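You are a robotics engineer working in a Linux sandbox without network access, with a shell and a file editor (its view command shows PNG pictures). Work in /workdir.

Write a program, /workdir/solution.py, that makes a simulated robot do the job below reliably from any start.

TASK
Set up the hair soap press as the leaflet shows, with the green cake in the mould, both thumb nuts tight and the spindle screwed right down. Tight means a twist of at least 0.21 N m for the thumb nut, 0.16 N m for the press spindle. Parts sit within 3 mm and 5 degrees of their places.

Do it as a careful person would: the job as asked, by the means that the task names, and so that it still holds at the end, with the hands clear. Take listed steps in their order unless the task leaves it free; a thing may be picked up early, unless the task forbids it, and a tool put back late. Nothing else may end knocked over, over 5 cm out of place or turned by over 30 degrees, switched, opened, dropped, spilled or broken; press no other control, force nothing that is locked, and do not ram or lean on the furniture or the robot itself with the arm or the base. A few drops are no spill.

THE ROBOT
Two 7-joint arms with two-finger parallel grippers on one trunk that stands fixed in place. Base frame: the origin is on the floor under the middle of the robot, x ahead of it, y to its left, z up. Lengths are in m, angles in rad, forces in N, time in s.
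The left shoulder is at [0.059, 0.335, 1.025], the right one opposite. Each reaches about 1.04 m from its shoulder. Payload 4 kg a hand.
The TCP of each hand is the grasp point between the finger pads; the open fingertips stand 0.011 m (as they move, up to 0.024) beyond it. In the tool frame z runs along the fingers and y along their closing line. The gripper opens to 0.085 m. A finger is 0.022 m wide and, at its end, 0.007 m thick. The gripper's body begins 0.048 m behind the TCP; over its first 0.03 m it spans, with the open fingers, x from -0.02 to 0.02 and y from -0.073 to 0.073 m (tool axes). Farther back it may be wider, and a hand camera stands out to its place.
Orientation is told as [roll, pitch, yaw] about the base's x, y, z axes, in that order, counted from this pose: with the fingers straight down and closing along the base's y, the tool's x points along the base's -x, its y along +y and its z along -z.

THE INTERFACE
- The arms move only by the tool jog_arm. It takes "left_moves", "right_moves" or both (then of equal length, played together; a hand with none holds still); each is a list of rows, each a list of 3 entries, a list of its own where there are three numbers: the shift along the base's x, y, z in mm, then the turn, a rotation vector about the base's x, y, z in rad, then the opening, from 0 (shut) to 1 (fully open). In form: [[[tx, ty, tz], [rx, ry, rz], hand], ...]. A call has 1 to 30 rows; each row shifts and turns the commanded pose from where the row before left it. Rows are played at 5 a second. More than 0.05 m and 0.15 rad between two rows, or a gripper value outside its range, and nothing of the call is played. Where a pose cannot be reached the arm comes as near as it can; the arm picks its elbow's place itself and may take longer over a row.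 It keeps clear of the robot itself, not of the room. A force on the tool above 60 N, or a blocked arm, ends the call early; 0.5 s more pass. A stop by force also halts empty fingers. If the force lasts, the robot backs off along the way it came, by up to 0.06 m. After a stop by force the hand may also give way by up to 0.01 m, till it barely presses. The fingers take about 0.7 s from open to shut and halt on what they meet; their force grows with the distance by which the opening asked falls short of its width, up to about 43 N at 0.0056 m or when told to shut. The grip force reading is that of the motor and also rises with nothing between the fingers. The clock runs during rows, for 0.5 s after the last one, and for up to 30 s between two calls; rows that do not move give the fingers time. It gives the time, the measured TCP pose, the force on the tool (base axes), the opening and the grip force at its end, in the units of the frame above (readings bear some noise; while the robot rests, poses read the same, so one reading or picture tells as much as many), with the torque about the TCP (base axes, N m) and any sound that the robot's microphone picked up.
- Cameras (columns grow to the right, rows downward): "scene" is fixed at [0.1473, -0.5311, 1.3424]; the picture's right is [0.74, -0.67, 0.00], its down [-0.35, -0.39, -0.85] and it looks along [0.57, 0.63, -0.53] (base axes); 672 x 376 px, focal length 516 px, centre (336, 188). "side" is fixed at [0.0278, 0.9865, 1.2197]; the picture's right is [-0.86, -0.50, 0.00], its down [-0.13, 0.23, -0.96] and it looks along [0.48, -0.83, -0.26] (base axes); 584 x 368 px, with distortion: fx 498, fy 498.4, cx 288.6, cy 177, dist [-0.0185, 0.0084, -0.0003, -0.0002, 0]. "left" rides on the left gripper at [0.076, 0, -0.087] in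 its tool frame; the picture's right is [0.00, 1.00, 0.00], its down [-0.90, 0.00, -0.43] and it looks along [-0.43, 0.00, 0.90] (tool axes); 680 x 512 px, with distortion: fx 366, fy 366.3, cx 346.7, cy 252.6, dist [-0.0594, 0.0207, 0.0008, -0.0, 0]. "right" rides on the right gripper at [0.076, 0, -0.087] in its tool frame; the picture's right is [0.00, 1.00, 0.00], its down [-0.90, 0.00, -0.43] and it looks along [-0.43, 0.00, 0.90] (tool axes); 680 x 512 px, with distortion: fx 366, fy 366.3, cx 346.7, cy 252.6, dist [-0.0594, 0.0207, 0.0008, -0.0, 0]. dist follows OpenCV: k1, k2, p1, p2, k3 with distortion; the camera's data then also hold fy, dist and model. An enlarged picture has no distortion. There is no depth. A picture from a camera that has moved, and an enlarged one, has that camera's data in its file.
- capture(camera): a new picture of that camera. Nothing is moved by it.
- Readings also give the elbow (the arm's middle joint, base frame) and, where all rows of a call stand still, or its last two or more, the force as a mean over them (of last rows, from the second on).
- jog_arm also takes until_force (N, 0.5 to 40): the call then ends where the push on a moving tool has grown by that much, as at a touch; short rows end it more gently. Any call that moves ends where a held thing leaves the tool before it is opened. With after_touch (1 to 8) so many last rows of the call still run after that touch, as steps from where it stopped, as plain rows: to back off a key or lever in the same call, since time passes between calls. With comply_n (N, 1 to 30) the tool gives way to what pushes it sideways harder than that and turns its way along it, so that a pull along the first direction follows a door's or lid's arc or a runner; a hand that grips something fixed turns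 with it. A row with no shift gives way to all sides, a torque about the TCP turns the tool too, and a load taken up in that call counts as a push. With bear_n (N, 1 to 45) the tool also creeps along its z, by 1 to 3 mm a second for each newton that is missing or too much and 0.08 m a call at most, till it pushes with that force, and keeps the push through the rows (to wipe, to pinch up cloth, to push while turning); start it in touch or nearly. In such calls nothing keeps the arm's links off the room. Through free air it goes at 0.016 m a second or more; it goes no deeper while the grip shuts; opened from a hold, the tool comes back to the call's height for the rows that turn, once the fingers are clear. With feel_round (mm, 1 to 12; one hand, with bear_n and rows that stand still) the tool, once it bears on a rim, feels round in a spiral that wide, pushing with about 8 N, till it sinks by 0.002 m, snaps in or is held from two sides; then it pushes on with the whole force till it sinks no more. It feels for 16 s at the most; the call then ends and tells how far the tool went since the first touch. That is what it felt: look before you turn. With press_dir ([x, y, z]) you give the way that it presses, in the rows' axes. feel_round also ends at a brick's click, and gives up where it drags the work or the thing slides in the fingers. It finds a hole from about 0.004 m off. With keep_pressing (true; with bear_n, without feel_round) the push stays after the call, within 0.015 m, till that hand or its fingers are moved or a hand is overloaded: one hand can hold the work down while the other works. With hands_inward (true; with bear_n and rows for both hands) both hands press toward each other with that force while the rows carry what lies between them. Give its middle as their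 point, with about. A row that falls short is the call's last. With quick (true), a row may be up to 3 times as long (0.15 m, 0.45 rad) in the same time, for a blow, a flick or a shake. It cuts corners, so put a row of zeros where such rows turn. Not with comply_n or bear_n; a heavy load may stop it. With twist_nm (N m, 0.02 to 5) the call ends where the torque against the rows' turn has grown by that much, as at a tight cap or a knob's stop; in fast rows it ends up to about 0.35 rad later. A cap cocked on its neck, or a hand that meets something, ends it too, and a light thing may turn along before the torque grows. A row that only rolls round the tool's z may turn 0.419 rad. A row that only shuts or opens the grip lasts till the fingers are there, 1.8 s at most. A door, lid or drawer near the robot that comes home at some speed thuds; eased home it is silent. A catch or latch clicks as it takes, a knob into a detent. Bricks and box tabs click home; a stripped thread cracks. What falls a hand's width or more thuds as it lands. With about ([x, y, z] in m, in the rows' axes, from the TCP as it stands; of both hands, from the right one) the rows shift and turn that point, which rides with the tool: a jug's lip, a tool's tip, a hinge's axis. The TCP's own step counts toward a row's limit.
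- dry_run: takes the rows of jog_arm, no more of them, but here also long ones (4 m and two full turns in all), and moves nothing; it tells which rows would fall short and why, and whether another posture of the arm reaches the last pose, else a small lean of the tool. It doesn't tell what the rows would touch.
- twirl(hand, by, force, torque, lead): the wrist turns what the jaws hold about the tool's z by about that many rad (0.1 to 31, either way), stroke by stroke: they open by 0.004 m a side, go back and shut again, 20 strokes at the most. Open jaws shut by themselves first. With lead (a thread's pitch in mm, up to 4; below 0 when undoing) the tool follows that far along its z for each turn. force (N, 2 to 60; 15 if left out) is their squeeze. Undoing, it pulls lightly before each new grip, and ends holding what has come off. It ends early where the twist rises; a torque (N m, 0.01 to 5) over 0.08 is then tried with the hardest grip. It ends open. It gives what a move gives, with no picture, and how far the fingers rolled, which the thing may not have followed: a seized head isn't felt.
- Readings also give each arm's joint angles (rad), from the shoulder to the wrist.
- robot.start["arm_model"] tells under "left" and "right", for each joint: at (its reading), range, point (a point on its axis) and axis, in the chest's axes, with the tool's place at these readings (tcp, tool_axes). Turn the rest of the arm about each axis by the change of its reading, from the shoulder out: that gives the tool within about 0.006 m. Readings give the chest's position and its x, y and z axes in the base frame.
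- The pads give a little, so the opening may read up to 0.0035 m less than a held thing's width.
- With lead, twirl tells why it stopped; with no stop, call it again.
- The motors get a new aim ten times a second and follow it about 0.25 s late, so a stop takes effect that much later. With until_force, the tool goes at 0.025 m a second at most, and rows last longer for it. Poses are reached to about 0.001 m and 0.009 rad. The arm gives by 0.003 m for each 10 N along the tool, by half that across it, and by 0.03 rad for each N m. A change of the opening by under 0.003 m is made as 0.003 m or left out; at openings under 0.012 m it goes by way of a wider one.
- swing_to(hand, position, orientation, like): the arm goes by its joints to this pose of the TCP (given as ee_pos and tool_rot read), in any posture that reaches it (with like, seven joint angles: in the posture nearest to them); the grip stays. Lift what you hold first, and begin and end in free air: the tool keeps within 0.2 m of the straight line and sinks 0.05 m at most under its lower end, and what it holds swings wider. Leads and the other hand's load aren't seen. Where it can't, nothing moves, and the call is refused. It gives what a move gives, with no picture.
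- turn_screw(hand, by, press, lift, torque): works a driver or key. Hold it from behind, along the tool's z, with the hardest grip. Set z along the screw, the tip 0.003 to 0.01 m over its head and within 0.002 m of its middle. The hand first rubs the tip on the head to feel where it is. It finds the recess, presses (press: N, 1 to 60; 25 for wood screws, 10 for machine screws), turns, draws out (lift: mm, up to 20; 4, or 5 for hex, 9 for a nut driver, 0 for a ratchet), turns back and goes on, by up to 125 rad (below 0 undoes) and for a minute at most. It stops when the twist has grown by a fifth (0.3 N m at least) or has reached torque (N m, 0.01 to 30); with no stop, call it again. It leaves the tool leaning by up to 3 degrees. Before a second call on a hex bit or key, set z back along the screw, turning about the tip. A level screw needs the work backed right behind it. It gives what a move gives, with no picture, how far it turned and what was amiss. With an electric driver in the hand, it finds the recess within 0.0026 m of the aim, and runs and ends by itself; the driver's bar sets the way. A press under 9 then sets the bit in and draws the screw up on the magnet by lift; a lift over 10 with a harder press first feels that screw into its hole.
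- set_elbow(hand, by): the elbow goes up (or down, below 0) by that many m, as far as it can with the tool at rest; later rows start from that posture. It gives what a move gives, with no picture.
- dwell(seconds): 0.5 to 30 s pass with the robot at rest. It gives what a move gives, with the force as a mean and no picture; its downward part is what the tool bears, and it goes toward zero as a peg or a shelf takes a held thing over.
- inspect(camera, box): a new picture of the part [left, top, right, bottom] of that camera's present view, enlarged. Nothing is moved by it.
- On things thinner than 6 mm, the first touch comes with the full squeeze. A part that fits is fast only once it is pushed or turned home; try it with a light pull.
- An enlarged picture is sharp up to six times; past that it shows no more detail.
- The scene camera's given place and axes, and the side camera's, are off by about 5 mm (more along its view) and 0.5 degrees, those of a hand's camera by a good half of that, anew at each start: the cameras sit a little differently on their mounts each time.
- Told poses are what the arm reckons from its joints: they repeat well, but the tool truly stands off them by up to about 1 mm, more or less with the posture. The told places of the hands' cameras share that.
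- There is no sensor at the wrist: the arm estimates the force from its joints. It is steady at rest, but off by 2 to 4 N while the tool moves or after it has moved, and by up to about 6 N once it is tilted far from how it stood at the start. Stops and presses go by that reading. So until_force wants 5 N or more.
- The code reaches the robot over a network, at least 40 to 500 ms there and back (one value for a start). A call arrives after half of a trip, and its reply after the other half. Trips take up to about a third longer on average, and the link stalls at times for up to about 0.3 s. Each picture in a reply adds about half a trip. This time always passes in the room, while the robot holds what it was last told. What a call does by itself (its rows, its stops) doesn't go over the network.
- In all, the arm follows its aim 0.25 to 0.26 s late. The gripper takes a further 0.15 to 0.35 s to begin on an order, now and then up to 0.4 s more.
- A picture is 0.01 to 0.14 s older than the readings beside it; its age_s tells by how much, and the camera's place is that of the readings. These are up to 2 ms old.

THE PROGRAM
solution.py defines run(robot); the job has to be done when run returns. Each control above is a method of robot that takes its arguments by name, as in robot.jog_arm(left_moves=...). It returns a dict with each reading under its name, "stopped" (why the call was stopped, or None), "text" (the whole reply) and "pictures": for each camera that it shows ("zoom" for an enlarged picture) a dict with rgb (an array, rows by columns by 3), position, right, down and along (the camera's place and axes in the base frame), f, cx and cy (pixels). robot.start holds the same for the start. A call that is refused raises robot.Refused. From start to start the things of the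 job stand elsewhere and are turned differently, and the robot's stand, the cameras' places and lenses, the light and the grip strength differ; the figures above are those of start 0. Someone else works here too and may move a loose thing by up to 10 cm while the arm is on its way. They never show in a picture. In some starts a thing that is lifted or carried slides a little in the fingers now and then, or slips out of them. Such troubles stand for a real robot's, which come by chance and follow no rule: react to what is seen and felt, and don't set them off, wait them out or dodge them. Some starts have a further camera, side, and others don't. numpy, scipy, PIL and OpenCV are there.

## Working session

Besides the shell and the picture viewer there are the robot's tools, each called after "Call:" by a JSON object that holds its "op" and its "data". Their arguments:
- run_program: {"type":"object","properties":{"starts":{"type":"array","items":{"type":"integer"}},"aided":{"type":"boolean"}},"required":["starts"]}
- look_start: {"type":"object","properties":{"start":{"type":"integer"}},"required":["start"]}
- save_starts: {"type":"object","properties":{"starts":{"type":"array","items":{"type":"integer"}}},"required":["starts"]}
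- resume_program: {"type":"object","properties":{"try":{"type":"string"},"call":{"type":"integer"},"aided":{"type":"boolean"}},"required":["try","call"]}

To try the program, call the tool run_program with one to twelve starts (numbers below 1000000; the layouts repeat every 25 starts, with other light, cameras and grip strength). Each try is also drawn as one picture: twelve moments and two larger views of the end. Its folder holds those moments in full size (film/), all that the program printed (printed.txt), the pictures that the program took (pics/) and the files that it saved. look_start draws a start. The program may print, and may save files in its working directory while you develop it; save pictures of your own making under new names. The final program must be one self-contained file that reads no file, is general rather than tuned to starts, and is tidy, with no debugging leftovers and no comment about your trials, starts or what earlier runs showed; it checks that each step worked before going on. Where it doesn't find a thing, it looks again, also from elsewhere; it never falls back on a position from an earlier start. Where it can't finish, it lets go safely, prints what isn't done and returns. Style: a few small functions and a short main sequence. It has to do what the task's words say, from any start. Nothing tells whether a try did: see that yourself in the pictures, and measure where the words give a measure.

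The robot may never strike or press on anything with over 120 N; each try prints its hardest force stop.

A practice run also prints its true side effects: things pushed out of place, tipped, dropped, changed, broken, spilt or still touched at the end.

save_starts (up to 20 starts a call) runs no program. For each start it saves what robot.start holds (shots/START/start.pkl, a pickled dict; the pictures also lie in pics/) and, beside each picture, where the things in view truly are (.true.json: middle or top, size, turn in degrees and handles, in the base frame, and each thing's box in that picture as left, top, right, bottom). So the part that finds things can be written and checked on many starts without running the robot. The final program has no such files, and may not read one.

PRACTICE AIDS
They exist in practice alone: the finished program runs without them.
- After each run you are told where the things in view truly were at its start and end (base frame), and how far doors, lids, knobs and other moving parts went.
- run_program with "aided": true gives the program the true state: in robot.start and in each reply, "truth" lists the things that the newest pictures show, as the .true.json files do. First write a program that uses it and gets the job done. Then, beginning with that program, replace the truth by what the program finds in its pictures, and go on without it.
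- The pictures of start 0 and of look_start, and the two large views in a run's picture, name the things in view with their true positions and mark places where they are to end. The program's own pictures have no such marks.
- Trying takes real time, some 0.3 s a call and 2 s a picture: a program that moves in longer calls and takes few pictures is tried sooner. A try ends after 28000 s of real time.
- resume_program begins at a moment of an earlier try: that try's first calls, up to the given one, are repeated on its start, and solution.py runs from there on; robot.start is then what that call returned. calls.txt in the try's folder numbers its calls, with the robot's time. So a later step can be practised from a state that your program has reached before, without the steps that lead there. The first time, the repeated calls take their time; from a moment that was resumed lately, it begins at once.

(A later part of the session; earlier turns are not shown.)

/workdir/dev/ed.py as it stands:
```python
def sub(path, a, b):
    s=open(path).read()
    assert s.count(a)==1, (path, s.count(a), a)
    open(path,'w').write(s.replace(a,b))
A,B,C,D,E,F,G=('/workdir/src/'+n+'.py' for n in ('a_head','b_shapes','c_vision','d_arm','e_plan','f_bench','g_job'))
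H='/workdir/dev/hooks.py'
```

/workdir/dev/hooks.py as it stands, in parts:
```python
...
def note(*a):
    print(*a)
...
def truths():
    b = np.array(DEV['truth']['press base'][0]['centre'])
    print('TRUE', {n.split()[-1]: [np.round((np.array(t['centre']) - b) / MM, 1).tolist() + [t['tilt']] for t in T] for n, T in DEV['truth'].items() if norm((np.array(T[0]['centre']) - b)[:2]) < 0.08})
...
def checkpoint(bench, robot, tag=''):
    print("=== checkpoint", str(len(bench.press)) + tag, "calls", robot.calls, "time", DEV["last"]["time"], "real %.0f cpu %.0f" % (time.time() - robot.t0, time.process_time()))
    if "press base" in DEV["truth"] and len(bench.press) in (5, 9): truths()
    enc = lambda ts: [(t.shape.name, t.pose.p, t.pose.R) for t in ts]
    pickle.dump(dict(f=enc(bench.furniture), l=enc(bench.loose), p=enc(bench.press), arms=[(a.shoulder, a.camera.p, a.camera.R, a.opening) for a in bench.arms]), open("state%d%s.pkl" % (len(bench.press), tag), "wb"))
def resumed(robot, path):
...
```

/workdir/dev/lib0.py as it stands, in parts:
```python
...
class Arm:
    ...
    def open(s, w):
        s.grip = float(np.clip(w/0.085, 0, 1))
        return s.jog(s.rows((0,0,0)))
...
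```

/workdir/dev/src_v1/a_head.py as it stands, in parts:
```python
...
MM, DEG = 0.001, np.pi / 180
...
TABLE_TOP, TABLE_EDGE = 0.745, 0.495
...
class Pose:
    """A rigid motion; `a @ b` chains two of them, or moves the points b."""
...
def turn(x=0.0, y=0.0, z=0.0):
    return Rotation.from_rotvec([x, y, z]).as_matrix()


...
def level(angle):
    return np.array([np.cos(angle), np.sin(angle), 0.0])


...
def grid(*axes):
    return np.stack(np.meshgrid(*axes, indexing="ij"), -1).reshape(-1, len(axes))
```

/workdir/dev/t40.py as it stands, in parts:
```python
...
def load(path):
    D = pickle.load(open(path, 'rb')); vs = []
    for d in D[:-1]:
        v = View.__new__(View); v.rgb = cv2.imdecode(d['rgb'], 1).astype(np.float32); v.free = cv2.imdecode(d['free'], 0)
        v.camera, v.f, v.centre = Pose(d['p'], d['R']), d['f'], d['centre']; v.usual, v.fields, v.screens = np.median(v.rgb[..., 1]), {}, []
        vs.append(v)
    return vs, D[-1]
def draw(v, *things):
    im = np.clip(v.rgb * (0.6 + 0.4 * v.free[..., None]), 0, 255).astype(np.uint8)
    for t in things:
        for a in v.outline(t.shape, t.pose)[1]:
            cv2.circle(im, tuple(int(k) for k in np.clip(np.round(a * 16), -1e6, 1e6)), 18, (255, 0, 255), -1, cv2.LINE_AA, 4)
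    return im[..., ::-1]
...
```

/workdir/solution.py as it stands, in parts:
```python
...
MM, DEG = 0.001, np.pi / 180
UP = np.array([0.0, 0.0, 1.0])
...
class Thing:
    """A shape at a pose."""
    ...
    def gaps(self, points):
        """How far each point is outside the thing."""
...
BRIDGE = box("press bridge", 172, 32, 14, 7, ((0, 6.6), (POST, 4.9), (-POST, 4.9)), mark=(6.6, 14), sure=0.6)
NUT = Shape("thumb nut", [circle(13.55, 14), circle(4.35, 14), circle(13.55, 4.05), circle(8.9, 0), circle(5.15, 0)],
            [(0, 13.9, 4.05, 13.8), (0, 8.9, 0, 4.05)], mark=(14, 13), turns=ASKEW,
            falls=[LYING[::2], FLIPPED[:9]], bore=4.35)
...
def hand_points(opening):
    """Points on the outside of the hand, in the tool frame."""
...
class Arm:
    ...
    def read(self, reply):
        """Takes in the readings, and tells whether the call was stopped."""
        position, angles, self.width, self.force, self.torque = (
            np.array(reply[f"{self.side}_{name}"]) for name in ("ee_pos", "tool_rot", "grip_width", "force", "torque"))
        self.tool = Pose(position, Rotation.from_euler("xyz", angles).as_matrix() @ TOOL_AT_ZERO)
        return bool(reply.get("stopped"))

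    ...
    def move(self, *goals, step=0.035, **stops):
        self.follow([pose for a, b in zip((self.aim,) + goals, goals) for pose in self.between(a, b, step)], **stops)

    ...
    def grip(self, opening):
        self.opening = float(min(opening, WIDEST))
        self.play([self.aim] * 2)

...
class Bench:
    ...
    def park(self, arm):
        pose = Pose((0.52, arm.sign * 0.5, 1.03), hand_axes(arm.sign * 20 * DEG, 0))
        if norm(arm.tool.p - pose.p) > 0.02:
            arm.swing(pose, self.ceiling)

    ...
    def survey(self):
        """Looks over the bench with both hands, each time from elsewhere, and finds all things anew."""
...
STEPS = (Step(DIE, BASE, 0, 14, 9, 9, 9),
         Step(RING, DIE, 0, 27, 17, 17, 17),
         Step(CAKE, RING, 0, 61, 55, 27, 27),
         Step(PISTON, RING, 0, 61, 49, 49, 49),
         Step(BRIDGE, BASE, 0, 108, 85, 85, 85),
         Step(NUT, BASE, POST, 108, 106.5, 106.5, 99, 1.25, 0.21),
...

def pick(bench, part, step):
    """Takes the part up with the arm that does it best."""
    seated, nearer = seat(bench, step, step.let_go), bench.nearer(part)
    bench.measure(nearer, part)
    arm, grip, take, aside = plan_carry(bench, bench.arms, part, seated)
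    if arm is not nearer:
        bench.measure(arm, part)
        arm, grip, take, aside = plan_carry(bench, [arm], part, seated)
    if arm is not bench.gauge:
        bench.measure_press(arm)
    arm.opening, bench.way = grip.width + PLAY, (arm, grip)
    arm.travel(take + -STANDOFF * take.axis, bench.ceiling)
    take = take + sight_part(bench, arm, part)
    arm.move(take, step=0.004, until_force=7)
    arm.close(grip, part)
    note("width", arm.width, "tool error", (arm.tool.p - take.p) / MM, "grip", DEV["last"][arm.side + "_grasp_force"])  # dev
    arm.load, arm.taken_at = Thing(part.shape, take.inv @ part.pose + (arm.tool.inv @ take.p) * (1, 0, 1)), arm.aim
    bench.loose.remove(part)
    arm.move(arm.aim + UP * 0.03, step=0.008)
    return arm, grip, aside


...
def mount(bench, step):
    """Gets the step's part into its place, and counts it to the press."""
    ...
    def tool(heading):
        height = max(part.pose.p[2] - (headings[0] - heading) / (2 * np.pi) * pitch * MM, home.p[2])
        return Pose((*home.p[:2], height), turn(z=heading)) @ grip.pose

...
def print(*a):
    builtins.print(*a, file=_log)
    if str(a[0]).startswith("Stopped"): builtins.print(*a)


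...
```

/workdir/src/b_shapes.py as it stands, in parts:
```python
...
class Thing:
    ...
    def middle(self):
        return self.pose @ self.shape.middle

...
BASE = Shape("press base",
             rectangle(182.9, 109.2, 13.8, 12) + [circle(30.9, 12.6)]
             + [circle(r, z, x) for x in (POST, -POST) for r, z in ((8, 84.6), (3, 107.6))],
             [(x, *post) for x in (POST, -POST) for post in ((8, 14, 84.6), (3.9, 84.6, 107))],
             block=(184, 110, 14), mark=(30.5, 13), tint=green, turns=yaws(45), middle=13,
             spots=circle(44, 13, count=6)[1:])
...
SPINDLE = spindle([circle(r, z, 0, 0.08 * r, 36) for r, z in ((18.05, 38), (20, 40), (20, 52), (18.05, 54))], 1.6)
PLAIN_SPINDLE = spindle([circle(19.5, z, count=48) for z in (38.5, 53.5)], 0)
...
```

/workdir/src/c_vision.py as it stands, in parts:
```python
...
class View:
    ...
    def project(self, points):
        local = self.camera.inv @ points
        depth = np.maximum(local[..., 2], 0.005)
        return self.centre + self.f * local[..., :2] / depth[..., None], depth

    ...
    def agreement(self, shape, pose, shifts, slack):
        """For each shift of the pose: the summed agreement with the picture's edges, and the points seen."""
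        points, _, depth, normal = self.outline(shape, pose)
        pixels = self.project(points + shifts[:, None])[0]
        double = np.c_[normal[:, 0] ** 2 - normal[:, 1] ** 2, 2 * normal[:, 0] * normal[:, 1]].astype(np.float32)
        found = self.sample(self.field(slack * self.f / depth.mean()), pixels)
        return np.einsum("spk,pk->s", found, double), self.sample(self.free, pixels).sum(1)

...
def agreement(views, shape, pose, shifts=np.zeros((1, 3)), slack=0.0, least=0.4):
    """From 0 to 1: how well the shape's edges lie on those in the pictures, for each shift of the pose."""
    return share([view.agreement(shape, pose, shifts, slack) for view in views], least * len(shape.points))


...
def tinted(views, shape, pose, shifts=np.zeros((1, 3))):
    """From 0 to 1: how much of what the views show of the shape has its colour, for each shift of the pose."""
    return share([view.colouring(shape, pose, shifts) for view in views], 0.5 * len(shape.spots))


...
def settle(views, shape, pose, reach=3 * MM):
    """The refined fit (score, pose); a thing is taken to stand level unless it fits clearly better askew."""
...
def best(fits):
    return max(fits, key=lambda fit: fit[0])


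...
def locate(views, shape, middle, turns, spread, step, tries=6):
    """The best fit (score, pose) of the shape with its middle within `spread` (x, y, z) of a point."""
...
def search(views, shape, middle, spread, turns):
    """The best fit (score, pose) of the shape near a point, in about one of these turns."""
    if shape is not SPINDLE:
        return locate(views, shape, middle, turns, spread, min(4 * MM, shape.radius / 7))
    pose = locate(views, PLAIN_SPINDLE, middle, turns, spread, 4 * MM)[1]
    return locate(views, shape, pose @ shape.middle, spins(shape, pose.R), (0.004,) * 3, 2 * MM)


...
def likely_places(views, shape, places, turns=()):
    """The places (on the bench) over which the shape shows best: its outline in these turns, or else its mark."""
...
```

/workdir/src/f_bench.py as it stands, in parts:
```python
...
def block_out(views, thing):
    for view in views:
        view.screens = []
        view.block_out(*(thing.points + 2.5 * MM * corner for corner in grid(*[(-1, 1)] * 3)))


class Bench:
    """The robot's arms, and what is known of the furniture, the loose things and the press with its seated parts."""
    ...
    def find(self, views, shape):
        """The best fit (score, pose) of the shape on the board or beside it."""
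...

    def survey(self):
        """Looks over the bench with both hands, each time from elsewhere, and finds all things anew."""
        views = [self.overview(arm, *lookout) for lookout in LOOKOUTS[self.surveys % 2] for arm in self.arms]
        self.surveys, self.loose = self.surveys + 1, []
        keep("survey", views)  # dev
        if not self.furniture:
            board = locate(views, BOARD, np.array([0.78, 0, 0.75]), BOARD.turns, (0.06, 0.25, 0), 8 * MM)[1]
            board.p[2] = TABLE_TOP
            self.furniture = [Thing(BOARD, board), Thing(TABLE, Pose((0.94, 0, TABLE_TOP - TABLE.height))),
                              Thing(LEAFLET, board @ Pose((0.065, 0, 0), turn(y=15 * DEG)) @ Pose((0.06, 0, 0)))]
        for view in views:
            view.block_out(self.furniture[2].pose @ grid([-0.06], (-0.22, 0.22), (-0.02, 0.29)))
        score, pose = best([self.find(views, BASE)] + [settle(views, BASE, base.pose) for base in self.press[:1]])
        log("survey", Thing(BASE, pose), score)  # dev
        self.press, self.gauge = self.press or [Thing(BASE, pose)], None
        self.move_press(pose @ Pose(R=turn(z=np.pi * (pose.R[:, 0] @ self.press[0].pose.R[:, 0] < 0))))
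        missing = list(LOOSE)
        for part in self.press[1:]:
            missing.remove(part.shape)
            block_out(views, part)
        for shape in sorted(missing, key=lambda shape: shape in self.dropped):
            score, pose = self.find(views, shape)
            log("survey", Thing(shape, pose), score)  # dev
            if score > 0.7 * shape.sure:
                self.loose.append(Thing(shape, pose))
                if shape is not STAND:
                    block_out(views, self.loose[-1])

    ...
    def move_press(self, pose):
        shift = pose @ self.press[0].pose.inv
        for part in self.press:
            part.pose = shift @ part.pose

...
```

```bash
cd /workdir; cat dev/hooks.py | sed -n '1,200p'; cat dev/r5.py; sed -n '200,225p' runs/054_start47/calls.txt | tr '\n' ';'
```

```text
# ---------------------------------------------------------------- dev hooks
import pickle, time
np.set_printoptions(precision=2, suppress=True, linewidth=200)
DEV = dict(truth={}, n=0, last=None, leaf=1.0)
def note(*a):
    print(*a)
def truth_near(shape, c):
    T = DEV["truth"].get(shape.name, [])
    return min(T, key=lambda t: norm(c - t["centre"])) if T else None
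def log(tag, thing, score=0, rel=None):
    s = ""
    c = thing.pose @ (UP * thing.shape.height / 2)
    t = truth_near(thing.shape, c)
    if t:
        s = " err %s tilt %d" % (np.round((c - t["centre"]) / MM, 1), t["tilt"])
    if rel is not None:
        s += " rel %s yaw %.2f" % (np.round((rel.pose.inv @ thing.pose.p) / MM, 1), (rel.pose.inv @ thing.pose).yaw / DEG)
    print(tag, thing.shape.name, "%.2f" % score, np.round(c / MM).astype(int), "tilt %.1f" % (thing.pose.tilt / DEG) + s)
def load_log(tag, arm, score, seen):
    held = arm.load
    c = arm.tool @ held.pose @ (UP * held.shape.height / 2)
    t = truth_near(held.shape, c)
    s = " TRUE %s tilt %d vs %.1f" % (arm.tool.R.T @ (t["centre"] - c) / MM, t["tilt"], (arm.tool @ held.pose).tilt / DEG) if t else ""
    print("load", tag, "%.2f" % score, "shift", (seen.middle - held.middle) / MM, "tilt", np.cross(held.pose.axis, seen.pose.axis) / DEG, "width", arm.width, s)
def true_height(arm, part):
    return ""
def truths():
    b = np.array(DEV['truth']['press base'][0]['centre'])
    print('TRUE', {n.split()[-1]: [np.round((np.array(t['centre']) - b) / MM, 1).tolist() + [t['tilt']] for t in T] for n, T in DEV['truth'].items() if norm((np.array(T[0]['centre']) - b)[:2]) < 0.08})
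def work(bench, robot, first, mounted=False):
    for step in STEPS[first:]:
        if not mounted:
            checkpoint(bench, robot); mount(bench, step)
        mounted = False
        if step.pitch:
            checkpoint(bench, robot, "t"); tighten(bench, step)
    for arm in bench.arms: bench.park(arm)
    checkpoint(bench, robot)
def watch(arm, poses):
    b = DEV.get("bench")
    if b and b.furniture:
        pts = np.vstack([hand_points(0.04), arm.load.points]) if arm.load else hand_points(0.04)
        g = min(b.furniture[2].gaps(p @ pts).min() for p in poses[::2])
        if g < 0.015: print("   !! leaflet gap %.0f" % (g / MM))
def show(view, *things):
    im = np.clip(view.rgb * (0.6 + 0.4 * view.free[..., None]), 0, 255).astype(np.uint8)
    for t in things:
        for a in view.outline(t.shape, t.pose)[1]:
            cv2.circle(im, tuple(int(k) for k in np.clip(np.round(a * 16), -1e6, 1e6)), 18, (255, 0, 255), -1, cv2.LINE_AA, 4)
    cv2.imwrite("v%03d_%s.jpg" % (DEV["n"], things[0].shape.name.split()[-1]), im[..., ::-1]); DEV["n"] += 1
class Spy:
    def __init__(self, robot):
        self._r = robot; self.start = robot.start; self.Refused = robot.Refused; self.calls = 0; self._note(robot.start); self.t0 = time.time()
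    def _note(self, r):
        if "left_force" in r: DEV["last"] = r
        new = {}
        for t in r.get("truth", []):
            if "centre" in t: new.setdefault(t["name"], []).append(t)
        DEV["truth"].update(new)
    def __getattr__(self, name):
        f = getattr(self._r, name)
        def call(**k):
            try:
                r = f(**k)
            except self.Refused as e:
                print("   [REFUSED %s]" % name, str(e)[:300]); raise
            self.calls += 1; self._note(r)
            if r.get("stopped") and "as much as was asked" not in str(r["stopped"]): print("   [stop %d]" % self.calls, str(r["stopped"])[:250])
            for line in r["text"].split("\n"):
                if any(w in line.lower() for w in ("sound", "heard", "short", "click", "thud", "crack")) and name != "dry_run": print("   [%d %s]" % (self.calls, name), line[:250])
            for s in ("left", "right"):
                if name in ("jog_arm", "swing_to") and (s + "_moves" in k or k.get("hand") == s):
                    j = np.array(r[s + "_joint angles"]); lim = np.array([3.054, 2.199, 3.054, 2.53, 3.054, 2.042, 3.054])
                    if (abs(j) > lim - 0.15).any() or abs(r[s + "_elbow"][1]) < 0.05 or r[s + "_elbow"][2] < 1.0 or (name == "swing_to" and DEV.get("joints")):
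                        print("   [%d joints %s]" % (self.calls, s), j, "elbow", r[s + "_elbow"])
            return r
        return call
def checkpoint(bench, robot, tag=''):
    print("=== checkpoint", str(len(bench.press)) + tag, "calls", robot.calls, "time", DEV["last"]["time"], "real %.0f cpu %.0f" % (time.time() - robot.t0, time.process_time()))
    if "press base" in DEV["truth"] and len(bench.press) in (5, 9): truths()
    enc = lambda ts: [(t.shape.name, t.pose.p, t.pose.R) for t in ts]
    pickle.dump(dict(f=enc(bench.furniture), l=enc(bench.loose), p=enc(bench.press), arms=[(a.shoulder, a.camera.p, a.camera.R, a.opening) for a in bench.arms]), open("state%d%s.pkl" % (len(bench.press), tag), "wb"))
def resumed(robot, path):
    st = pickle.load(open(path, "rb"))
    if "arm_model" not in robot.start:
        robot.start["arm_model"] = {s: {"point": [0, a[0] - robot.start["chest position"]]} for s, a in zip(("left", "right"), st["arms"])}
    robot = Spy(robot)
    bench = Bench(robot); DEV["bench"] = bench
    S = {s.name: s for s in globals().values() if isinstance(s, Shape) and s is not PLAIN_SPINDLE}
    dec = lambda ts: [Thing(S[n], Pose(p, R)) for n, p, R in ts]
    bench.furniture, bench.loose, bench.press = dec(st["f"]), dec(st["l"]), dec(st["p"])
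    bench.surveys = 1
    for a, s in zip(bench.arms, st["arms"]): a.camera = Pose(s[1], s[2]); a.opening = s[3]
    return bench, robot
def keep(tag, views):
    pickle.dump([dict(rgb=cv2.imencode(".png", np.clip(v.rgb, 0, 255).round().astype(np.uint8))[1], free=cv2.imencode(".png", v.free)[1], p=v.camera.p, R=v.camera.R, f=v.f, centre=v.centre) for v in views] + [dict(DEV["truth"])], open("k%03d_%s.pkl" % (DEV["n"], tag), "wb")); DEV["n"] += 1

_run, _find, _mount = run, Bench.find, mount
def quick_find(self, views, shape):
    if shape in self.dropped and shape is not DEV.get("now"):
        ts = [t for t in DEV["truth"].get(shape.name, []) if all(norm(np.array(t["centre"]) - o.middle) > 0.015 for o in self.loose + self.press[1:] if o.shape is shape)]
        if ts:
            return self.search_fallen(views, shape, product([np.array(ts[0]["centre"])], (shape.turns, *shape.falls)), (0.004,) * 3)
    return _find(self, views, shape)
Bench.find = quick_find
def mount(bench, step):
    DEV["now"] = step.shape
    return _mount(bench, step)
STATES = {346.5: "041_start0/state1s0", 548.6: "041_start0/state1s1", 394.3: "041_start12/state1s0", 545.5: "041_start12/state1s1",
          365.2: "041_start5/state1s0", 531.2: "041_start5/state1s1", 347.5: "041_start9/state1s0", 569.2: "041_start9/state1s1"}
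def run(robot):
    if robot.start["time"] < 1:
        return _run(robot)
    key = min(STATES, key=lambda t: abs(t - robot.start["time"])); print("time", robot.start["time"], STATES[key])
    bench, robot = resumed(robot, "/workdir/runs/%s.pkl" % STATES[key])
    bench.dropped = {DIE, RING, CAKE, PISTON, NUT}
    bench.survey()
    for step in STEPS[:7]:
        checkpoint(bench, robot); mount(bench, step)
    for arm in bench.arms: bench.park(arm)
    checkpoint(bench, robot); truths()
200 440.8 s inspect;201 443.2 s jog_arm;202 444.6 s jog_arm;203 446.3 s jog_arm;204 447.3 s jog_arm;205 451.5 s swing_to;206 451.6 s inspect;207 453.4 s jog_arm;208 458.7 s swing_to;209 458.8 s inspect;210 459.8 s jog_arm;211 464.0 s swing_to;212 464.0 s inspect;213 465.0 s jog_arm;214 469.2 s swing_to;215 469.3 s inspect;216 500.3 s jog_arm;217 503.1 s swing_to;218 505.1 s jog_arm;219 505.1 s inspect;220 507.6 s jog_arm;221 507.7 s inspect;222 514.9 s jog_arm;223 514.9 s inspect;224 517.6 s jog_arm;225 517.6 s inspect;
```

```bash
cd /workdir/dev; cat > e_lift.py <<'EOF'
from ed import *
sub(G, '''def pick(bench, part, step):
''', '''def lift(bench, arm):
    """Lifts the load a little, after drawing it back along the fingers till the bridge is not overhead."""
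    points, back = arm.aim @ np.vstack([hand_points(arm.width), arm.load.points]), np.zeros(3)
    column = np.vstack([points + UP * height for height in np.arange(0.02, 0.11, 0.01)])
    while any(part.shape is BRIDGE and part.gaps(column + back).min() < 3 * MM for part in bench.press):
        back -= 5 * MM * arm.aim.axis
    note("back", back / MM)  # dev
    arm.taken_at = arm.aim + back * (1, 1, 0)
    arm.move(arm.aim + back, arm.aim + back + UP * 0.03, step=0.008)


def pick(bench, part, step):
''')
sub(G, '''    arm.load, arm.taken_at = Thing(part.shape, take.inv @ part.pose + (arm.tool.inv @ take.p) * (1, 0, 1)), arm.aim
    bench.loose.remove(part)
    arm.move(arm.aim + UP * 0.03, step=0.008)
''', '''    arm.load = Thing(part.shape, take.inv @ part.pose + (arm.tool.inv @ take.p) * (1, 0, 1))
    bench.loose.remove(part)
    lift(bench, arm)
''')
sub(G, "hand_points(arm.width), arm.load.points]), np", "hand_points(grip.width), arm.load.points]), np")
sub(G, "def lift(bench, arm):", "def lift(bench, arm, grip):")
sub(G, "    lift(bench, arm)\n", "    lift(bench, arm, grip)\n")
EOF
PYTHONPATH=. python3 e_lift.py
cat > r15.py <<'EOF'

def run(robot):
    bench, robot = resumed(robot, "/workdir/runs/054_start47/state6.pkl")
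    bench.dropped = {NUT}
    bench.survey()
    n = [0]
    global carry
    _carry = carry
    def carry(bench, step):
        n[0] += 1
        if n[0] > 4: raise KeyError("enough")
        return _carry(bench, step)
    try: mount(bench, STEPS[5])
    except KeyError: print("enough")
    for arm in bench.arms: bench.park(arm)
    checkpoint(bench, robot); truths()
EOF
cd ..; cat dev/build.sh; dev/build.sh dev/hooks.py dev/r15.py; python3 -c "import ast;ast.parse(open('solution.py').read())"
```

```text
#!/bin/bash
cd /workdir; cat src/[a-z]_*.py "$@" > solution.py; python3 -c "import ast;ast.parse(open('solution.py').read())" && wc -l solution.py
1371 solution.py
```

Call:
{"op": "resume_program", "data": {"try": "054_start47", "call": 200, "aided": true}}

```text
start 47: the program ran to its end; ended at 548 s after 44 calls; force stops 0; side effects: none; picture: runs/055_start47/film.png
truly, at the start (base frame, m): press base middle [0.717, 0.079, 0.808], turned -85.0 degrees; flower die middle [0.565, 0.243, 0.763], turned 21.0 degrees; mould ring middle [0.71, 0.234, 0.776], turned -85.0 degrees; soap cake middle [0.639, 0.338, 0.761], turned -56.0 degrees; press piston middle [0.768, 0.344, 0.768], turned -148.0 degrees; press bridge middle [0.593, 0.069, 0.761], turned -85.0 degrees; thumb nut middle [0.661, -0.047, 0.761], turned 86.0 degrees; thumb nut middle [0.612, -0.128, 0.761], turned -3.0 degrees; press spindle middle [0.83, -0.077, 0.775], turned 24.0 degrees; shampoo bar middle [0.638, -0.24, 0.755], turned -94.0 degrees; parts stand middle [0.752, -0.099, 0.766], turned -85.0 degrees
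truly, at the end (base frame, m): press base middle [0.717, 0.079, 0.808], turned -85.0 degrees; flower die middle [0.718, 0.079, 0.772], turned 3.0 degrees; mould ring middle [0.719, 0.078, 0.793], turned -111.0 degrees; soap cake middle [0.718, 0.079, 0.792], turned -85.0 degrees; press piston middle [0.718, 0.078, 0.819], turned -174.0 degrees; press bridge middle [0.718, 0.079, 0.846], turned -85.0 degrees; thumb nut middle [0.711, 0.149, 0.867], turned 119.0 degrees; thumb nut middle [0.612, -0.128, 0.761], turned -3.0 degrees; press spindle middle [0.83, -0.077, 0.775], turned 24.0 degrees; green mailer front wall middle [0.57, -0.55, 0.746], turned to 0.0 degrees (shut 90.0, open 0.0); green mailer left front ear middle [0.572, -0.43, 0.746], turned to -0.0 degrees (shut 90.0, open 0.0); green mailer middle [0.658, -0.55, 0.746], turned -90.0 degrees; green mailer left outer wall middle [0.658, -0.42, 0.746], turned to -0.0 degrees (shut 90.0, open 0.0); green mailer right front ear middle [0.572, -0.67, 0.746], turned to -0.0 degrees (shut 90.0, open 0.0); green mailer left wall top middle [0.658, -0.385, 0.746], turned to 0.0 degrees (shut 90.0, open 0.0); green mailer left inner wall middle [0.658, -0.351, 0.746], turned to 0.0 degrees (shut 90.0, open 0.0)
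truly, parts that move: green mailer left inner wall turns from 90 (shut) to 0 (open) degrees: 0 at the start, 0 to 0 on the way, 0 at the end; green mailer left front ear turns from 90 (shut) to 0 (open) degrees: -0 at the start, -0 to -0 on the way, -0 at the end; green mailer left wall top turns from 90 (shut) to 0 (open) degrees: 0 at the start, 0 to 0 on the way, 0 at the end; green mailer left outer wall turns from 90 (shut) to 0 (open) degrees: -0 at the start, -0 to -0 on the way, -0 at the end; green mailer front wall turns from 90 (shut) to 0 (open) degrees: 0 at the start, 0 to 0 on the way, 0 at the end; green mailer back wall turns from 90 (shut) to 0 (open) degrees: -0 at the start, -0 to -0 on the way, -0 at the end; green mailer right front ear turns from 90 (shut) to 0 (open) degrees: -0 at the start, -0 to -0 on the way, -0 at the end
survey press base 0.19 [717  79 809] tilt 0.0 err [ 0.3 -0.1  0.6] tilt 0
survey parts stand 0.84 [753 -98 765] tilt 0.0 err [ 1.   0.7 -0.5] tilt 0
survey press spindle 0.34 [830 -77 773] tilt 94.7 err [ 0.1  0.1 -1.6] tilt 90
survey shampoo bar 0.79 [ 639 -240  753] tilt 0.0 err [ 1.3  0.3 -1.8] tilt 0
survey hair oil carton 0.77 [ 759 -235  754] tilt 0.0 err [ 1.3  0.4 -1.9] tilt 0
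survey thumb nut 0.97 [ 613 -128  760] tilt 0.0 err [ 0.8 -0.  -0.7] tilt 0
survey thumb nut 0.67 [681 100 775] tilt 180.0 err [-1.2  1.8 -3.5] tilt 36
measure thumb nut 0.66 [683  98 779] tilt 33.6 err [0.6 0.5 0. ] tilt 36
plan thumb nut cost 0.41 left grip 1 lean 12 tilt 34 -> 0 [-25.17 -38.06 -13.58] [ -3.14 -11.58   0.81] [0.71 0.15 0.86]
base press base 0.40 [718  78 807] tilt 0.0 err [ 1.  -0.7 -0.5] tilt 0 rel [-0.6 -0.7 -1.1] yaw -0.25
again 1.00 thumb nut 0.46 [683  99 779] tilt 33.6 err [0.5 0.5 0. ] tilt 36 rel [0.1 0.2 0.1] yaw -2.44
width 0.0281 tool error [ 0.09 -0.02 -0.02] grip 27.0
back [-8.94  5.9  10.5 ]
put cost 0.00 [ -3.19 -11.57   0.58]
load load 0.53 shift [ 0.83 -0.04 -0.56] tilt [-1.25  2.89 -0.27] width 0.0281  TRUE [-0.04  0.18  0.34] tilt 3 vs 0.2
put cost 0.00 [-1.19 -9.12  0.51]
load load 0.59 shift [-0.01  0.01  0.02] tilt [-0.07 -0.06 -0.01] width 0.0281  TRUE [-0.5  -0.2   0.88] tilt 1 vs 0.1
near press base 0.78 [716  78 807] tilt 0.0 err [-0.6 -0.7 -0.5] tilt 0 rel [0.1 1.6 0. ] yaw -0.36
put cost 0.00 [-1.19 -9.19  0.19]
PUT False [1.11 0.48 1.15] [-2.1  2.2  5.2]
base press base 0.43 [718  79 808] tilt 0.0 err [ 1.1 -0.4 -0.5] tilt 0 rel [ 0.2 -1.6  0. ] yaw 0.43
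ON PRESS thumb nut 0.72 [712 148 868] tilt 0.0 err [ 0.8 -0.7  0.8] tilt 0 rel [ 70.    0.6 107.1] yaw -0.06
=== checkpoint 7 calls 44 time 548.2 real 122 cpu 82
TRUE {'base': [[0.0, 0.0, 0.0, 0]], 'die': [[1.0, 0.0, -36.0, 0]], 'ring': [[2.0, -1.0, -15.0, 0]], 'cake': [[1.0, 0.0, -16.0, 0]], 'piston': [[1.0, -1.0, 11.0, 0]], 'bridge': [[1.0, 0.0, 38.0, 0]], 'nut': [[-6.0, 70.0, 59.0, 0], [-105.0, -207.0, -47.0, 0]], 'board': [[65.0, 5.0, -59.0, 0]]}
```

```bash
cd /workdir; cat dev/t40.py; nproc; grep -h "survey press base" runs/054_start*/log.txt | awk '{print $4}' | sort | uniq -c | tr '\n' ' '
```

```text
import pickle, sys, time
exec(open('/workdir/solution.py').read())
def load(path):
    D = pickle.load(open(path, 'rb')); vs = []
    for d in D[:-1]:
        v = View.__new__(View); v.rgb = cv2.imdecode(d['rgb'], 1).astype(np.float32); v.free = cv2.imdecode(d['free'], 0)
        v.camera, v.f, v.centre = Pose(d['p'], d['R']), d['f'], d['centre']; v.usual, v.fields, v.screens = np.median(v.rgb[..., 1]), {}, []
        vs.append(v)
    return vs, D[-1]
def draw(v, *things):
    im = np.clip(v.rgb * (0.6 + 0.4 * v.free[..., None]), 0, 255).astype(np.uint8)
    for t in things:
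        for a in v.outline(t.shape, t.pose)[1]:
            cv2.circle(im, tuple(int(k) for k in np.clip(np.round(a * 16), -1e6, 1e6)), 18, (255, 0, 255), -1, cv2.LINE_AA, 4)
    return im[..., ::-1]
if __name__ == '__main__':
    vs, T = load('/workdir/runs/052_start14/k000_survey.pkl'); print(T['press bridge'])
    c = np.array(T['press bridge'][0]['centre'])
    s, p = locate(vs, BRIDGE, c, tipped(34 * DEG, 180), (0.004,) * 3, 2 * MM); print(s, p @ BRIDGE.middle, p.tilt / DEG, p.yaw / DEG, p.R)
    ims = [draw(v, Thing(BRIDGE, p)) for v in vs]
    cv2.imwrite('/tmp/m.png', np.vstack([np.hstack(ims[:2]), np.hstack(ims[2:])]))
2
      1 0.15       1 0.17       2 0.18       7 0.19       6 0.20       6 0.21       4 0.22       1 0.23       3 0.24       4 0.25       1 0.26       2 0.27       1 0.28       2 0.29       1 0.44       1 0.46       1 0.53       1 0.55       2 0.57       3 0.59       2 0.60       2 0.61       1 0.62       1 0.64       1 0.65 
```

```bash
cd /workdir/dev; cat > t50.py <<'EOF'
import glob, sys
from t40 import *
import t40
for run_ in sys.argv[1:]:
    st = pickle.load(open(sorted(glob.glob('/workdir/runs/%s/state[78]*.pkl' % run_))[-1], 'rb'))
    S = {s.name: s for s in vars(t40).values() if isinstance(s, Shape) and s is not PLAIN_SPINDLE}
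    dec = lambda ts: [Thing(S[n], Pose(p, R)) for n, p, R in ts]
    b = Bench.__new__(Bench); b.furniture, b.loose, b.press, b.dropped = dec(st['f']), [], dec(st['p']), set()
    for f in sorted(glob.glob('/workdir/runs/%s/k*_survey.pkl' % run_))[-2:]:
        vs, T = load(f)
        for v in vs: v.block_out(b.furniture[2].pose @ grid([-0.06], (-0.22, 0.22), (-0.02, 0.29)))
        c = np.array(T['press base'][0]['centre'])
        out = []
        for screens in ([], b.press[1:]):
            for v in vs: v.screens = screens
            s1, p1 = settle(vs, BASE, b.press[0].pose)
            s2, p2 = b.find(vs, BASE)
            out.append("settle %.2f err %.1f find %.2f err %.1f" % (s1, norm((p1.p - c)[:2]) / MM, s2, norm((p2.p - c)[:2]) / MM))
        for v in vs: v.screens = []; v.block_out(b.press[0].pose @ grid((-0.03, 0.03), (-0.03, 0.03), [0.013]))
        places = grid(np.arange(TABLE_EDGE + 0.01, 0.88, 3*MM), np.arange(-0.48, 0.48, 3*MM), [TABLE_TOP + 0.0045]); places[:, 1] += b.furniture[0].pose.p[1]
        places = places[norm((places - c)[:, :2], axis=1) > 0.03]
        s3, p3 = best(search(vs, BASE, place + UP * BASE.middle[2], (0.012, 0.012, 0.004), BASE.turns) for place in likely_places(vs, BASE, places))
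        print(run_, *out, "ghost %.2f err %.1f" % (s3, norm((p3.p - c)[:2]) / MM), sep=" | ", flush=True)
EOF
(python3 t50.py 054_start38 054_start39 054_start40 054_start41 054_start42 > /tmp/a.txt 2>&1 &) ; python3 t50.py 054_start43 054_start44 054_start45 054_start46 054_start48 054_start49; cat /tmp/a.txt
```

```text
054_start43 | settle 0.19 err 0.7 find 0.08 err 491.8 | settle 0.41 err 0.6 find 0.08 err 491.8 | ghost 0.08 err 491.8
054_start43 | settle 0.15 err 0.7 find 0.08 err 440.2 | settle 0.35 err 0.7 find 0.08 err 440.2 | ghost 0.14 err 36.4
054_start44 | settle 0.21 err 1.5 find 0.19 err 465.3 | settle 0.41 err 1.5 find 0.19 err 465.3 | ghost 0.19 err 465.3
054_start44 | settle 0.22 err 1.7 find 0.13 err 470.5 | settle 0.44 err 1.7 find 0.13 err 470.5 | ghost 0.07 err 481.0
054_start45 | settle 0.23 err 0.8 find 0.11 err 472.9 | settle 0.41 err 0.8 find 0.41 err 0.7 | ghost 0.16 err 33.4
054_start45 | settle 0.29 err 0.5 find 0.13 err 31.3 | settle 0.47 err 0.6 find 0.14 err 48.1 | ghost 0.17 err 52.5
054_start46 | settle 0.19 err 1.3 find 0.10 err 435.2 | settle 0.41 err 0.9 find 0.10 err 435.2 | ghost 0.14 err 50.4
054_start46 | settle 0.22 err 1.4 find 0.08 err 476.3 | settle 0.43 err 1.3 find 0.08 err 476.3 | ghost 0.08 err 476.3
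054_start48 | settle 0.20 err 1.5 find 0.11 err 488.3 | settle 0.39 err 1.4 find 0.11 err 488.3 | ghost 0.11 err 49.1
054_start48 | settle 0.19 err 1.1 find 0.07 err 477.7 | settle 0.42 err 1.1 find 0.07 err 477.7 | ghost 0.12 err 46.8
054_start49 | settle 0.17 err 1.5 find 0.07 err 431.9 | settle 0.40 err 1.3 find 0.07 err 431.9 | ghost 0.14 err 38.0
054_start49 | settle 0.22 err 1.5 find 0.08 err 468.8 | settle 0.46 err 1.5 find 0.08 err 468.8 | ghost 0.08 err 468.8
054_start38 | settle 0.20 err 0.6 find 0.20 err 1.0 | settle 0.40 err 0.5 find 0.41 err 1.7 | ghost 0.14 err 43.9
054_start38 | settle 0.20 err 1.4 find 0.07 err 484.5 | settle 0.42 err 1.4 find 0.07 err 484.5 | ghost 0.13 err 44.0
054_start39 | settle 0.21 err 1.0 find 0.11 err 446.7 | settle 0.40 err 1.0 find 0.11 err 446.7 | ghost 0.11 err 50.0
054_start39 | settle 0.21 err 0.6 find 0.20 err 481.8 | settle 0.44 err 0.6 find 0.20 err 481.8 | ghost 0.20 err 481.8
054_start40 | settle 0.19 err 1.2 find 0.10 err 436.3 | settle 0.39 err 1.5 find 0.39 err 1.5 | ghost 0.13 err 50.2
054_start40 | settle 0.18 err 1.3 find 0.11 err 470.6 | settle 0.38 err 1.3 find 0.11 err 470.6 | ghost 0.11 err 470.6
054_start41 | settle 0.20 err 1.1 find 0.13 err 475.5 | settle 0.40 err 1.0 find 0.13 err 475.5 | ghost 0.12 err 50.2
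054_start41 | settle 0.19 err 0.8 find 0.19 err 473.4 | settle 0.40 err 0.7 find 0.19 err 473.4 | ghost 0.19 err 473.4
054_start42 | settle 0.20 err 1.2 find 0.10 err 482.0 | settle 0.44 err 1.2 find 0.10 err 482.0 | ghost 0.10 err 481.3
054_start42 | settle 0.19 err 2.3 find 0.19 err 2.3 | settle 0.40 err 2.2 find 0.40 err 2.2 | ghost 0.12 err 43.8
```

```bash
cd /workdir/dev; cat > e_base.py <<'EOF'
from ed import *
sub(F, '''    def survey(self):
''', '''    def find_base(self, views):
        """The best fit (score, pose) of the base; parts on it hide its mark, so it is sought round its last place."""
        fits = [self.find(views, BASE)] if len(self.press) < 2 else []
        for view in views:
            view.screens = self.press[1:]
        for base in self.press[:1]:
            turns = [turn(z=angle * DEG) @ base.pose.R for angle in range(-16, 17, 4)]
            fits.append(locate(views, BASE, base.middle, turns, (0.1, 0.1, 0), 4 * MM))
        return best(fits)

    def survey(self):
''')
sub(F, '''        score, pose = best([self.find(views, BASE)] + [settle(views, BASE, base.pose) for base in self.press[:1]])
''', '''        score, pose = self.find_base(views)
''')
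EOF
PYTHONPATH=. python3 e_base.py; cd ..; dev/build.sh dev/hooks.py; cd dev
cat > t51.py <<'EOF'
import glob, sys
from t40 import *
import t40
rng = np.random.default_rng(0)
for run_ in sys.argv[1:]:
    st = pickle.load(open(sorted(glob.glob('/workdir/runs/%s/state[78]*.pkl' % run_))[-1], 'rb'))
    S = {s.name: s for s in vars(t40).values() if isinstance(s, Shape) and s is not PLAIN_SPINDLE}
    dec = lambda ts: [Thing(S[n], Pose(p, R)) for n, p, R in ts]
    for f in sorted(glob.glob('/workdir/runs/%s/k*_survey.pkl' % run_))[-2:]:
        vs, T = load(f); out = []
        for k in range(3):
            b = Bench.__new__(Bench); b.furniture, b.loose, b.press, b.dropped = dec(st['f']), [], dec(st['p']), set()
            for v in vs: v.block_out(b.furniture[2].pose @ grid([-0.06], (-0.22, 0.22), (-0.02, 0.29)))
            c = np.array(T['press base'][0]['centre'])
            if k: b.move_press(b.press[0].pose @ Pose(level(rng.uniform(0, 7)) * (0.02, 0.09)[k - 1], turn(z=rng.uniform(-.2, .2))))
            t = time.time(); s, p = b.find_base(vs)
            out.append("%.2f err %.1f t %.1f" % (s, norm((p.p - c)[:2]) / MM, time.time() - t))
        print(run_, *out, sep=" | ", flush=True)
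EOF
(python3 t51.py 054_start38 054_start39 054_start40 054_start41 054_start42 > /tmp/a.txt 2>&1 &) ; python3 t51.py 054_start43 054_start44 054_start45 054_start46 054_start48 054_start49; cat /tmp/a.txt
```

```text
1365 solution.py
054_start43 | 0.41 err 0.6 t 4.6 | 0.22 err 0.6 t 5.2 | 0.18 err 1.1 t 5.1
054_start43 | 0.35 err 0.7 t 5.1 | 0.22 err 0.8 t 5.5 | 0.13 err 8.3 t 6.3
054_start44 | 0.44 err 0.3 t 5.3 | 0.27 err 0.7 t 6.3 | 0.20 err 1.1 t 5.8
054_start44 | 0.44 err 1.7 t 5.4 | 0.29 err 1.1 t 6.5 | 0.22 err 1.7 t 6.4
054_start45 | 0.41 err 0.8 t 5.9 | 0.38 err 1.0 t 5.8 | 0.21 err 0.8 t 5.7
054_start45 | 0.47 err 0.6 t 5.6 | 0.43 err 0.6 t 5.0 | 0.29 err 0.5 t 6.0
054_start46 | 0.41 err 0.8 t 5.8 | 0.24 err 1.0 t 5.8 | 0.16 err 0.9 t 5.4
054_start46 | 0.43 err 1.3 t 5.3 | 0.23 err 1.4 t 5.7 | 0.22 err 1.6 t 6.2
054_start48 | 0.39 err 1.4 t 5.5 | 0.33 err 2.7 t 5.6 | 0.19 err 1.4 t 5.7
054_start48 | 0.42 err 1.1 t 4.3 | 0.26 err 1.1 t 4.8 | 0.19 err 0.9 t 5.1
054_start49 | 0.40 err 1.3 t 5.0 | 0.23 err 1.4 t 5.5 | 0.17 err 1.6 t 6.2
054_start49 | 0.46 err 1.5 t 5.1 | 0.34 err 1.5 t 5.2 | 0.19 err 1.5 t 5.8
054_start38 | 0.41 err 1.7 t 4.9 | 0.24 err 0.8 t 5.3 | 0.21 err 2.2 t 5.1
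054_start38 | 0.43 err 1.3 t 5.0 | 0.26 err 1.5 t 5.6 | 0.20 err 1.3 t 6.1
054_start39 | 0.40 err 1.0 t 5.5 | 0.26 err 0.4 t 5.7 | 0.20 err 1.0 t 6.4
054_start39 | 0.44 err 0.6 t 5.3 | 0.27 err 0.6 t 5.8 | 0.21 err 0.6 t 5.8
054_start40 | 0.39 err 1.5 t 5.5 | 0.28 err 1.6 t 5.5 | 0.16 err 1.1 t 5.5
054_start40 | 0.38 err 1.3 t 5.4 | 0.30 err 1.3 t 5.8 | 0.18 err 1.3 t 6.0
054_start41 | 0.40 err 1.0 t 5.3 | 0.22 err 1.1 t 5.9 | 0.16 err 0.3 t 5.2
054_start41 | 0.40 err 0.8 t 5.2 | 0.22 err 0.8 t 5.7 | 0.19 err 0.8 t 6.3
054_start42 | 0.44 err 1.2 t 5.5 | 0.30 err 1.1 t 5.6 | 0.20 err 1.2 t 6.2
054_start42 | 0.40 err 2.2 t 4.2 | 0.25 err 2.4 t 4.5 | 0.18 err 2.3 t 5.4
```

```bash
cd /workdir; cat > dev/margins.py <<'EOF'
import re, sys, glob, collections, numpy as np
D = collections.defaultdict(list)
for f in sys.argv[1:]:
    for l in open(f):
        m = re.match(r"(survey|measure|base|again [\d.]+|near|ON PRESS) ([a-z ]+) ([\d.-]+) \[.*err \[([^\]]*)\]", l)
        if m:
            e = np.array(m[4].split(), float); tag = m[1].split()[0]; s = float(m[3])
            if tag == "again": s *= 0.4 + 0.6 * float(m[1].split()[1])
            D[tag, m[2], np.linalg.norm(e) < 7].append(s)
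        m = re.match(r"load load ([\d.]+) .*width ([\d.]+)", l)
        if m: D["load", "w%.0f" % (round(float(m[2]) * 1000 / 3) * 3), True].append(float(m[1]))
for k in sorted(D, key=lambda k: (k[0], k[1], not k[2])):
    v = np.sort(D[k])
    print(k, len(v), "low", v[:4].round(2), "median %.2f" % np.median(v)) if k[2] else print("     wrong", len(v), "high", v[-4:].round(2))
EOF
python3 dev/margins.py $(ls runs/054_start*/log.txt | grep -v start47) runs/04[49]_start*/printed.txt runs/040_start*/printed.txt runs/039*/printed.txt
```

```text
('ON', 'flower die', np.True_) 28 low [0.6  0.64 0.66 0.66] median 0.74
     wrong 3 high [0.63 0.65 0.7 ]
('ON', 'mould ring', np.True_) 27 low [0.84 0.84 0.84 0.85] median 0.86
     wrong 2 high [0.48 0.53]
('ON', 'press bridge', np.True_) 27 low [0.71 0.78 0.78 0.78] median 0.80
     wrong 1 high [0.17]
('ON', 'press piston', np.True_) 27 low [0.65 0.68 0.73 0.75] median 0.78
     wrong 2 high [0.22 0.23]
('ON', 'press spindle', np.True_) 41 low [0.47 0.5  0.5  0.51] median 0.63
     wrong 2 high [0.07 0.08]
('ON', 'soap cake', np.True_) 27 low [0.66 0.69 0.71 0.72] median 0.76
     wrong 4 high [0.24 0.25 0.25 0.26]
('ON', 'thumb nut', np.True_) 87 low [0.59 0.6  0.62 0.63] median 0.71
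     wrong 17 high [0.25 0.31 0.32 0.33]
('again', 'flower die', np.True_) 31 low [0.48 0.5  0.51 0.52] median 0.64
('again', 'mould ring', np.True_) 28 low [0.55 0.57 0.58 0.59] median 0.68
     wrong 1 high [0.05]
('again', 'press bridge', np.True_) 27 low [0.84 0.85 0.86 0.87] median 0.90
('again', 'press piston', np.True_) 29 low [0.49 0.51 0.51 0.53] median 0.64
('again', 'press spindle', np.True_) 27 low [0.2  0.31 0.36 0.38] median 0.47
     wrong 1 high [0.24]
('again', 'soap cake', np.True_) 31 low [0.57 0.59 0.59 0.6 ] median 0.68
('again', 'thumb nut', np.True_) 68 low [0.02 0.22 0.44 0.5 ] median 0.60
     wrong 2 high [0.01 0.03]
('base', 'press base', np.True_) 476 low [0.33 0.34 0.34 0.35] median 0.48
('load', 'w15', True) 2 low [0.47 0.48] median 0.47
('load', 'w21', True) 39 low [0.56 0.56 0.58 0.58] median 0.70
('load', 'w27', True) 66 low [0.51 0.52 0.53 0.55] median 0.61
('load', 'w30', True) 1 low [0.8] median 0.80
('load', 'w33', True) 27 low [0.71 0.73 0.73 0.73] median 0.81
('load', 'w42', True) 43 low [0.2  0.22 0.28 0.28] median 0.68
('load', 'w45', True) 10 low [0.69 0.72 0.74 0.75] median 0.76
('load', 'w48', True) 31 low [0.36 0.37 0.38 0.38] median 0.47
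('load', 'w57', True) 28 low [0.69 0.71 0.72 0.73] median 0.78
('measure', 'flower die', np.True_) 42 low [0.53 0.59 0.59 0.6 ] median 0.69
('measure', 'mould ring', np.True_) 32 low [0.69 0.69 0.73 0.73] median 0.82
('measure', 'press bridge', np.True_) 35 low [0.87 0.88 0.89 0.9 ] median 0.91
('measure', 'press piston', np.True_) 31 low [0.56 0.58 0.58 0.6 ] median 0.69
('measure', 'press spindle', np.True_) 36 low [0.27 0.28 0.29 0.31] median 0.39
('measure', 'soap cake', np.True_) 37 low [0.56 0.56 0.56 0.57] median 0.73
('measure', 'thumb nut', np.True_) 106 low [0.56 0.62 0.68 0.7 ] median 0.81
('near', 'flower die', np.True_) 28 low [0.63 0.69 0.69 0.7 ] median 0.73
('near', 'mould ring', np.True_) 54 low [0.56 0.56 0.57 0.57] median 0.90
('near', 'press base', np.True_) 114 low [0.   0.56 0.57 0.59] median 0.80
('survey', 'flower die', np.True_) 27 low [0.63 0.63 0.64 0.64] median 0.73
('survey', 'hair oil carton', np.True_) 82 low [0.66 0.66 0.66 0.67] median 0.73
('survey', 'mould ring', np.True_) 29 low [0.62 0.63 0.64 0.65] median 0.69
('survey', 'parts stand', np.True_) 82 low [0.45 0.45 0.47 0.47] median 0.83
('survey', 'press base', np.True_) 82 low [0.15 0.15 0.15 0.15] median 0.25
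('survey', 'press bridge', np.True_) 36 low [0.75 0.76 0.82 0.84] median 0.87
('survey', 'press piston', np.True_) 35 low [0.52 0.57 0.57 0.57] median 0.64
('survey', 'press spindle', np.True_) 79 low [0.21 0.22 0.22 0.22] median 0.33
     wrong 3 high [0.22 0.29 0.29]
('survey', 'shampoo bar', np.True_) 82 low [0.72 0.72 0.73 0.74] median 0.78
('survey', 'soap cake', np.True_) 33 low [0.51 0.51 0.51 0.51] median 0.75
('survey', 'thumb nut', np.True_) 100 low [0.51 0.61 0.63 0.65] median 0.79
     wrong 1 high [0.45]
```

```bash
cd /workdir/dev; grep -H "load load 0.2" ../runs/054_start*/log.txt ../runs/04*/printed.txt | cut -c1-170; cat > t52.py <<'EOF'
import glob, sys
from t40 import *
ims = []
for s in (38, 41, 42, 45, 46, 49):
    f = sorted(glob.glob('/workdir/runs/054_start%d/k*_measure.pkl' % s))[-1]
    vs, T = load(f); c = np.array(T['press spindle'][0]['centre'])
    sc, p = search(vs, SPINDLE, c, (0.02, 0.02, 0.016), SPINDLE.turns)
    print(s, sc, agreement(vs, SPINDLE, p), tinted(vs, SPINDLE, p))
    for v in vs:
        im = draw(v, Thing(SPINDLE, p)); x, y = v.project(p @ (0, 0, 0.03))[0].astype(int)
        im = np.pad(im, ((200, 200), (200, 200), (0, 0)))[y + 80:y + 320, x + 80:x + 320]
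        ims.append(cv2.resize(im, (360, 360), interpolation=cv2.INTER_CUBIC))
cv2.imwrite('/tmp/m.png', np.vstack([np.hstack(ims[i:i + 4]) for i in (0, 4, 8)]))
EOF
python3 t52.py
```

```text
../runs/054_start38/log.txt:load load 0.28 shift [-0.29  0.13 -0.85] tilt [-0.15 -0.42 -0.17] width 0.042  TRUE [ 0.59 -1.04 -0.99] tilt 1 vs 0.5
../runs/054_start42/log.txt:load load 0.20 shift [0.58 0.02 0.67] tilt [0.17 0.06 0.14] width 0.0421  TRUE [ 0.34 -0.63  0.28] tilt 2 vs 0.2
../runs/054_start49/log.txt:load load 0.22 shift [2.33 0.12 1.77] tilt [-0.19 -8.17 -0.16] width 0.0424  TRUE [0.84 0.39 1.68] tilt 3 vs 0.0
../runs/054_start49/log.txt:load load 0.28 shift [ 0.4  -0.05 -0.66] tilt [-0.06  0.06 -0.07] width 0.0424  TRUE [1.3  0.04 2.  ] tilt 6 vs 0.1
38 0.3486440162816324 [0.4] [0.91]
41 0.31091140757458924 [0.37] [0.84]
42 0.2837004483288224 [0.33] [0.88]
45 0.3182721737189042 [0.41] [0.75]
46 0.4125749592210688 [0.48] [0.88]
49 0.36449141955623504 [0.41] [0.94]
```

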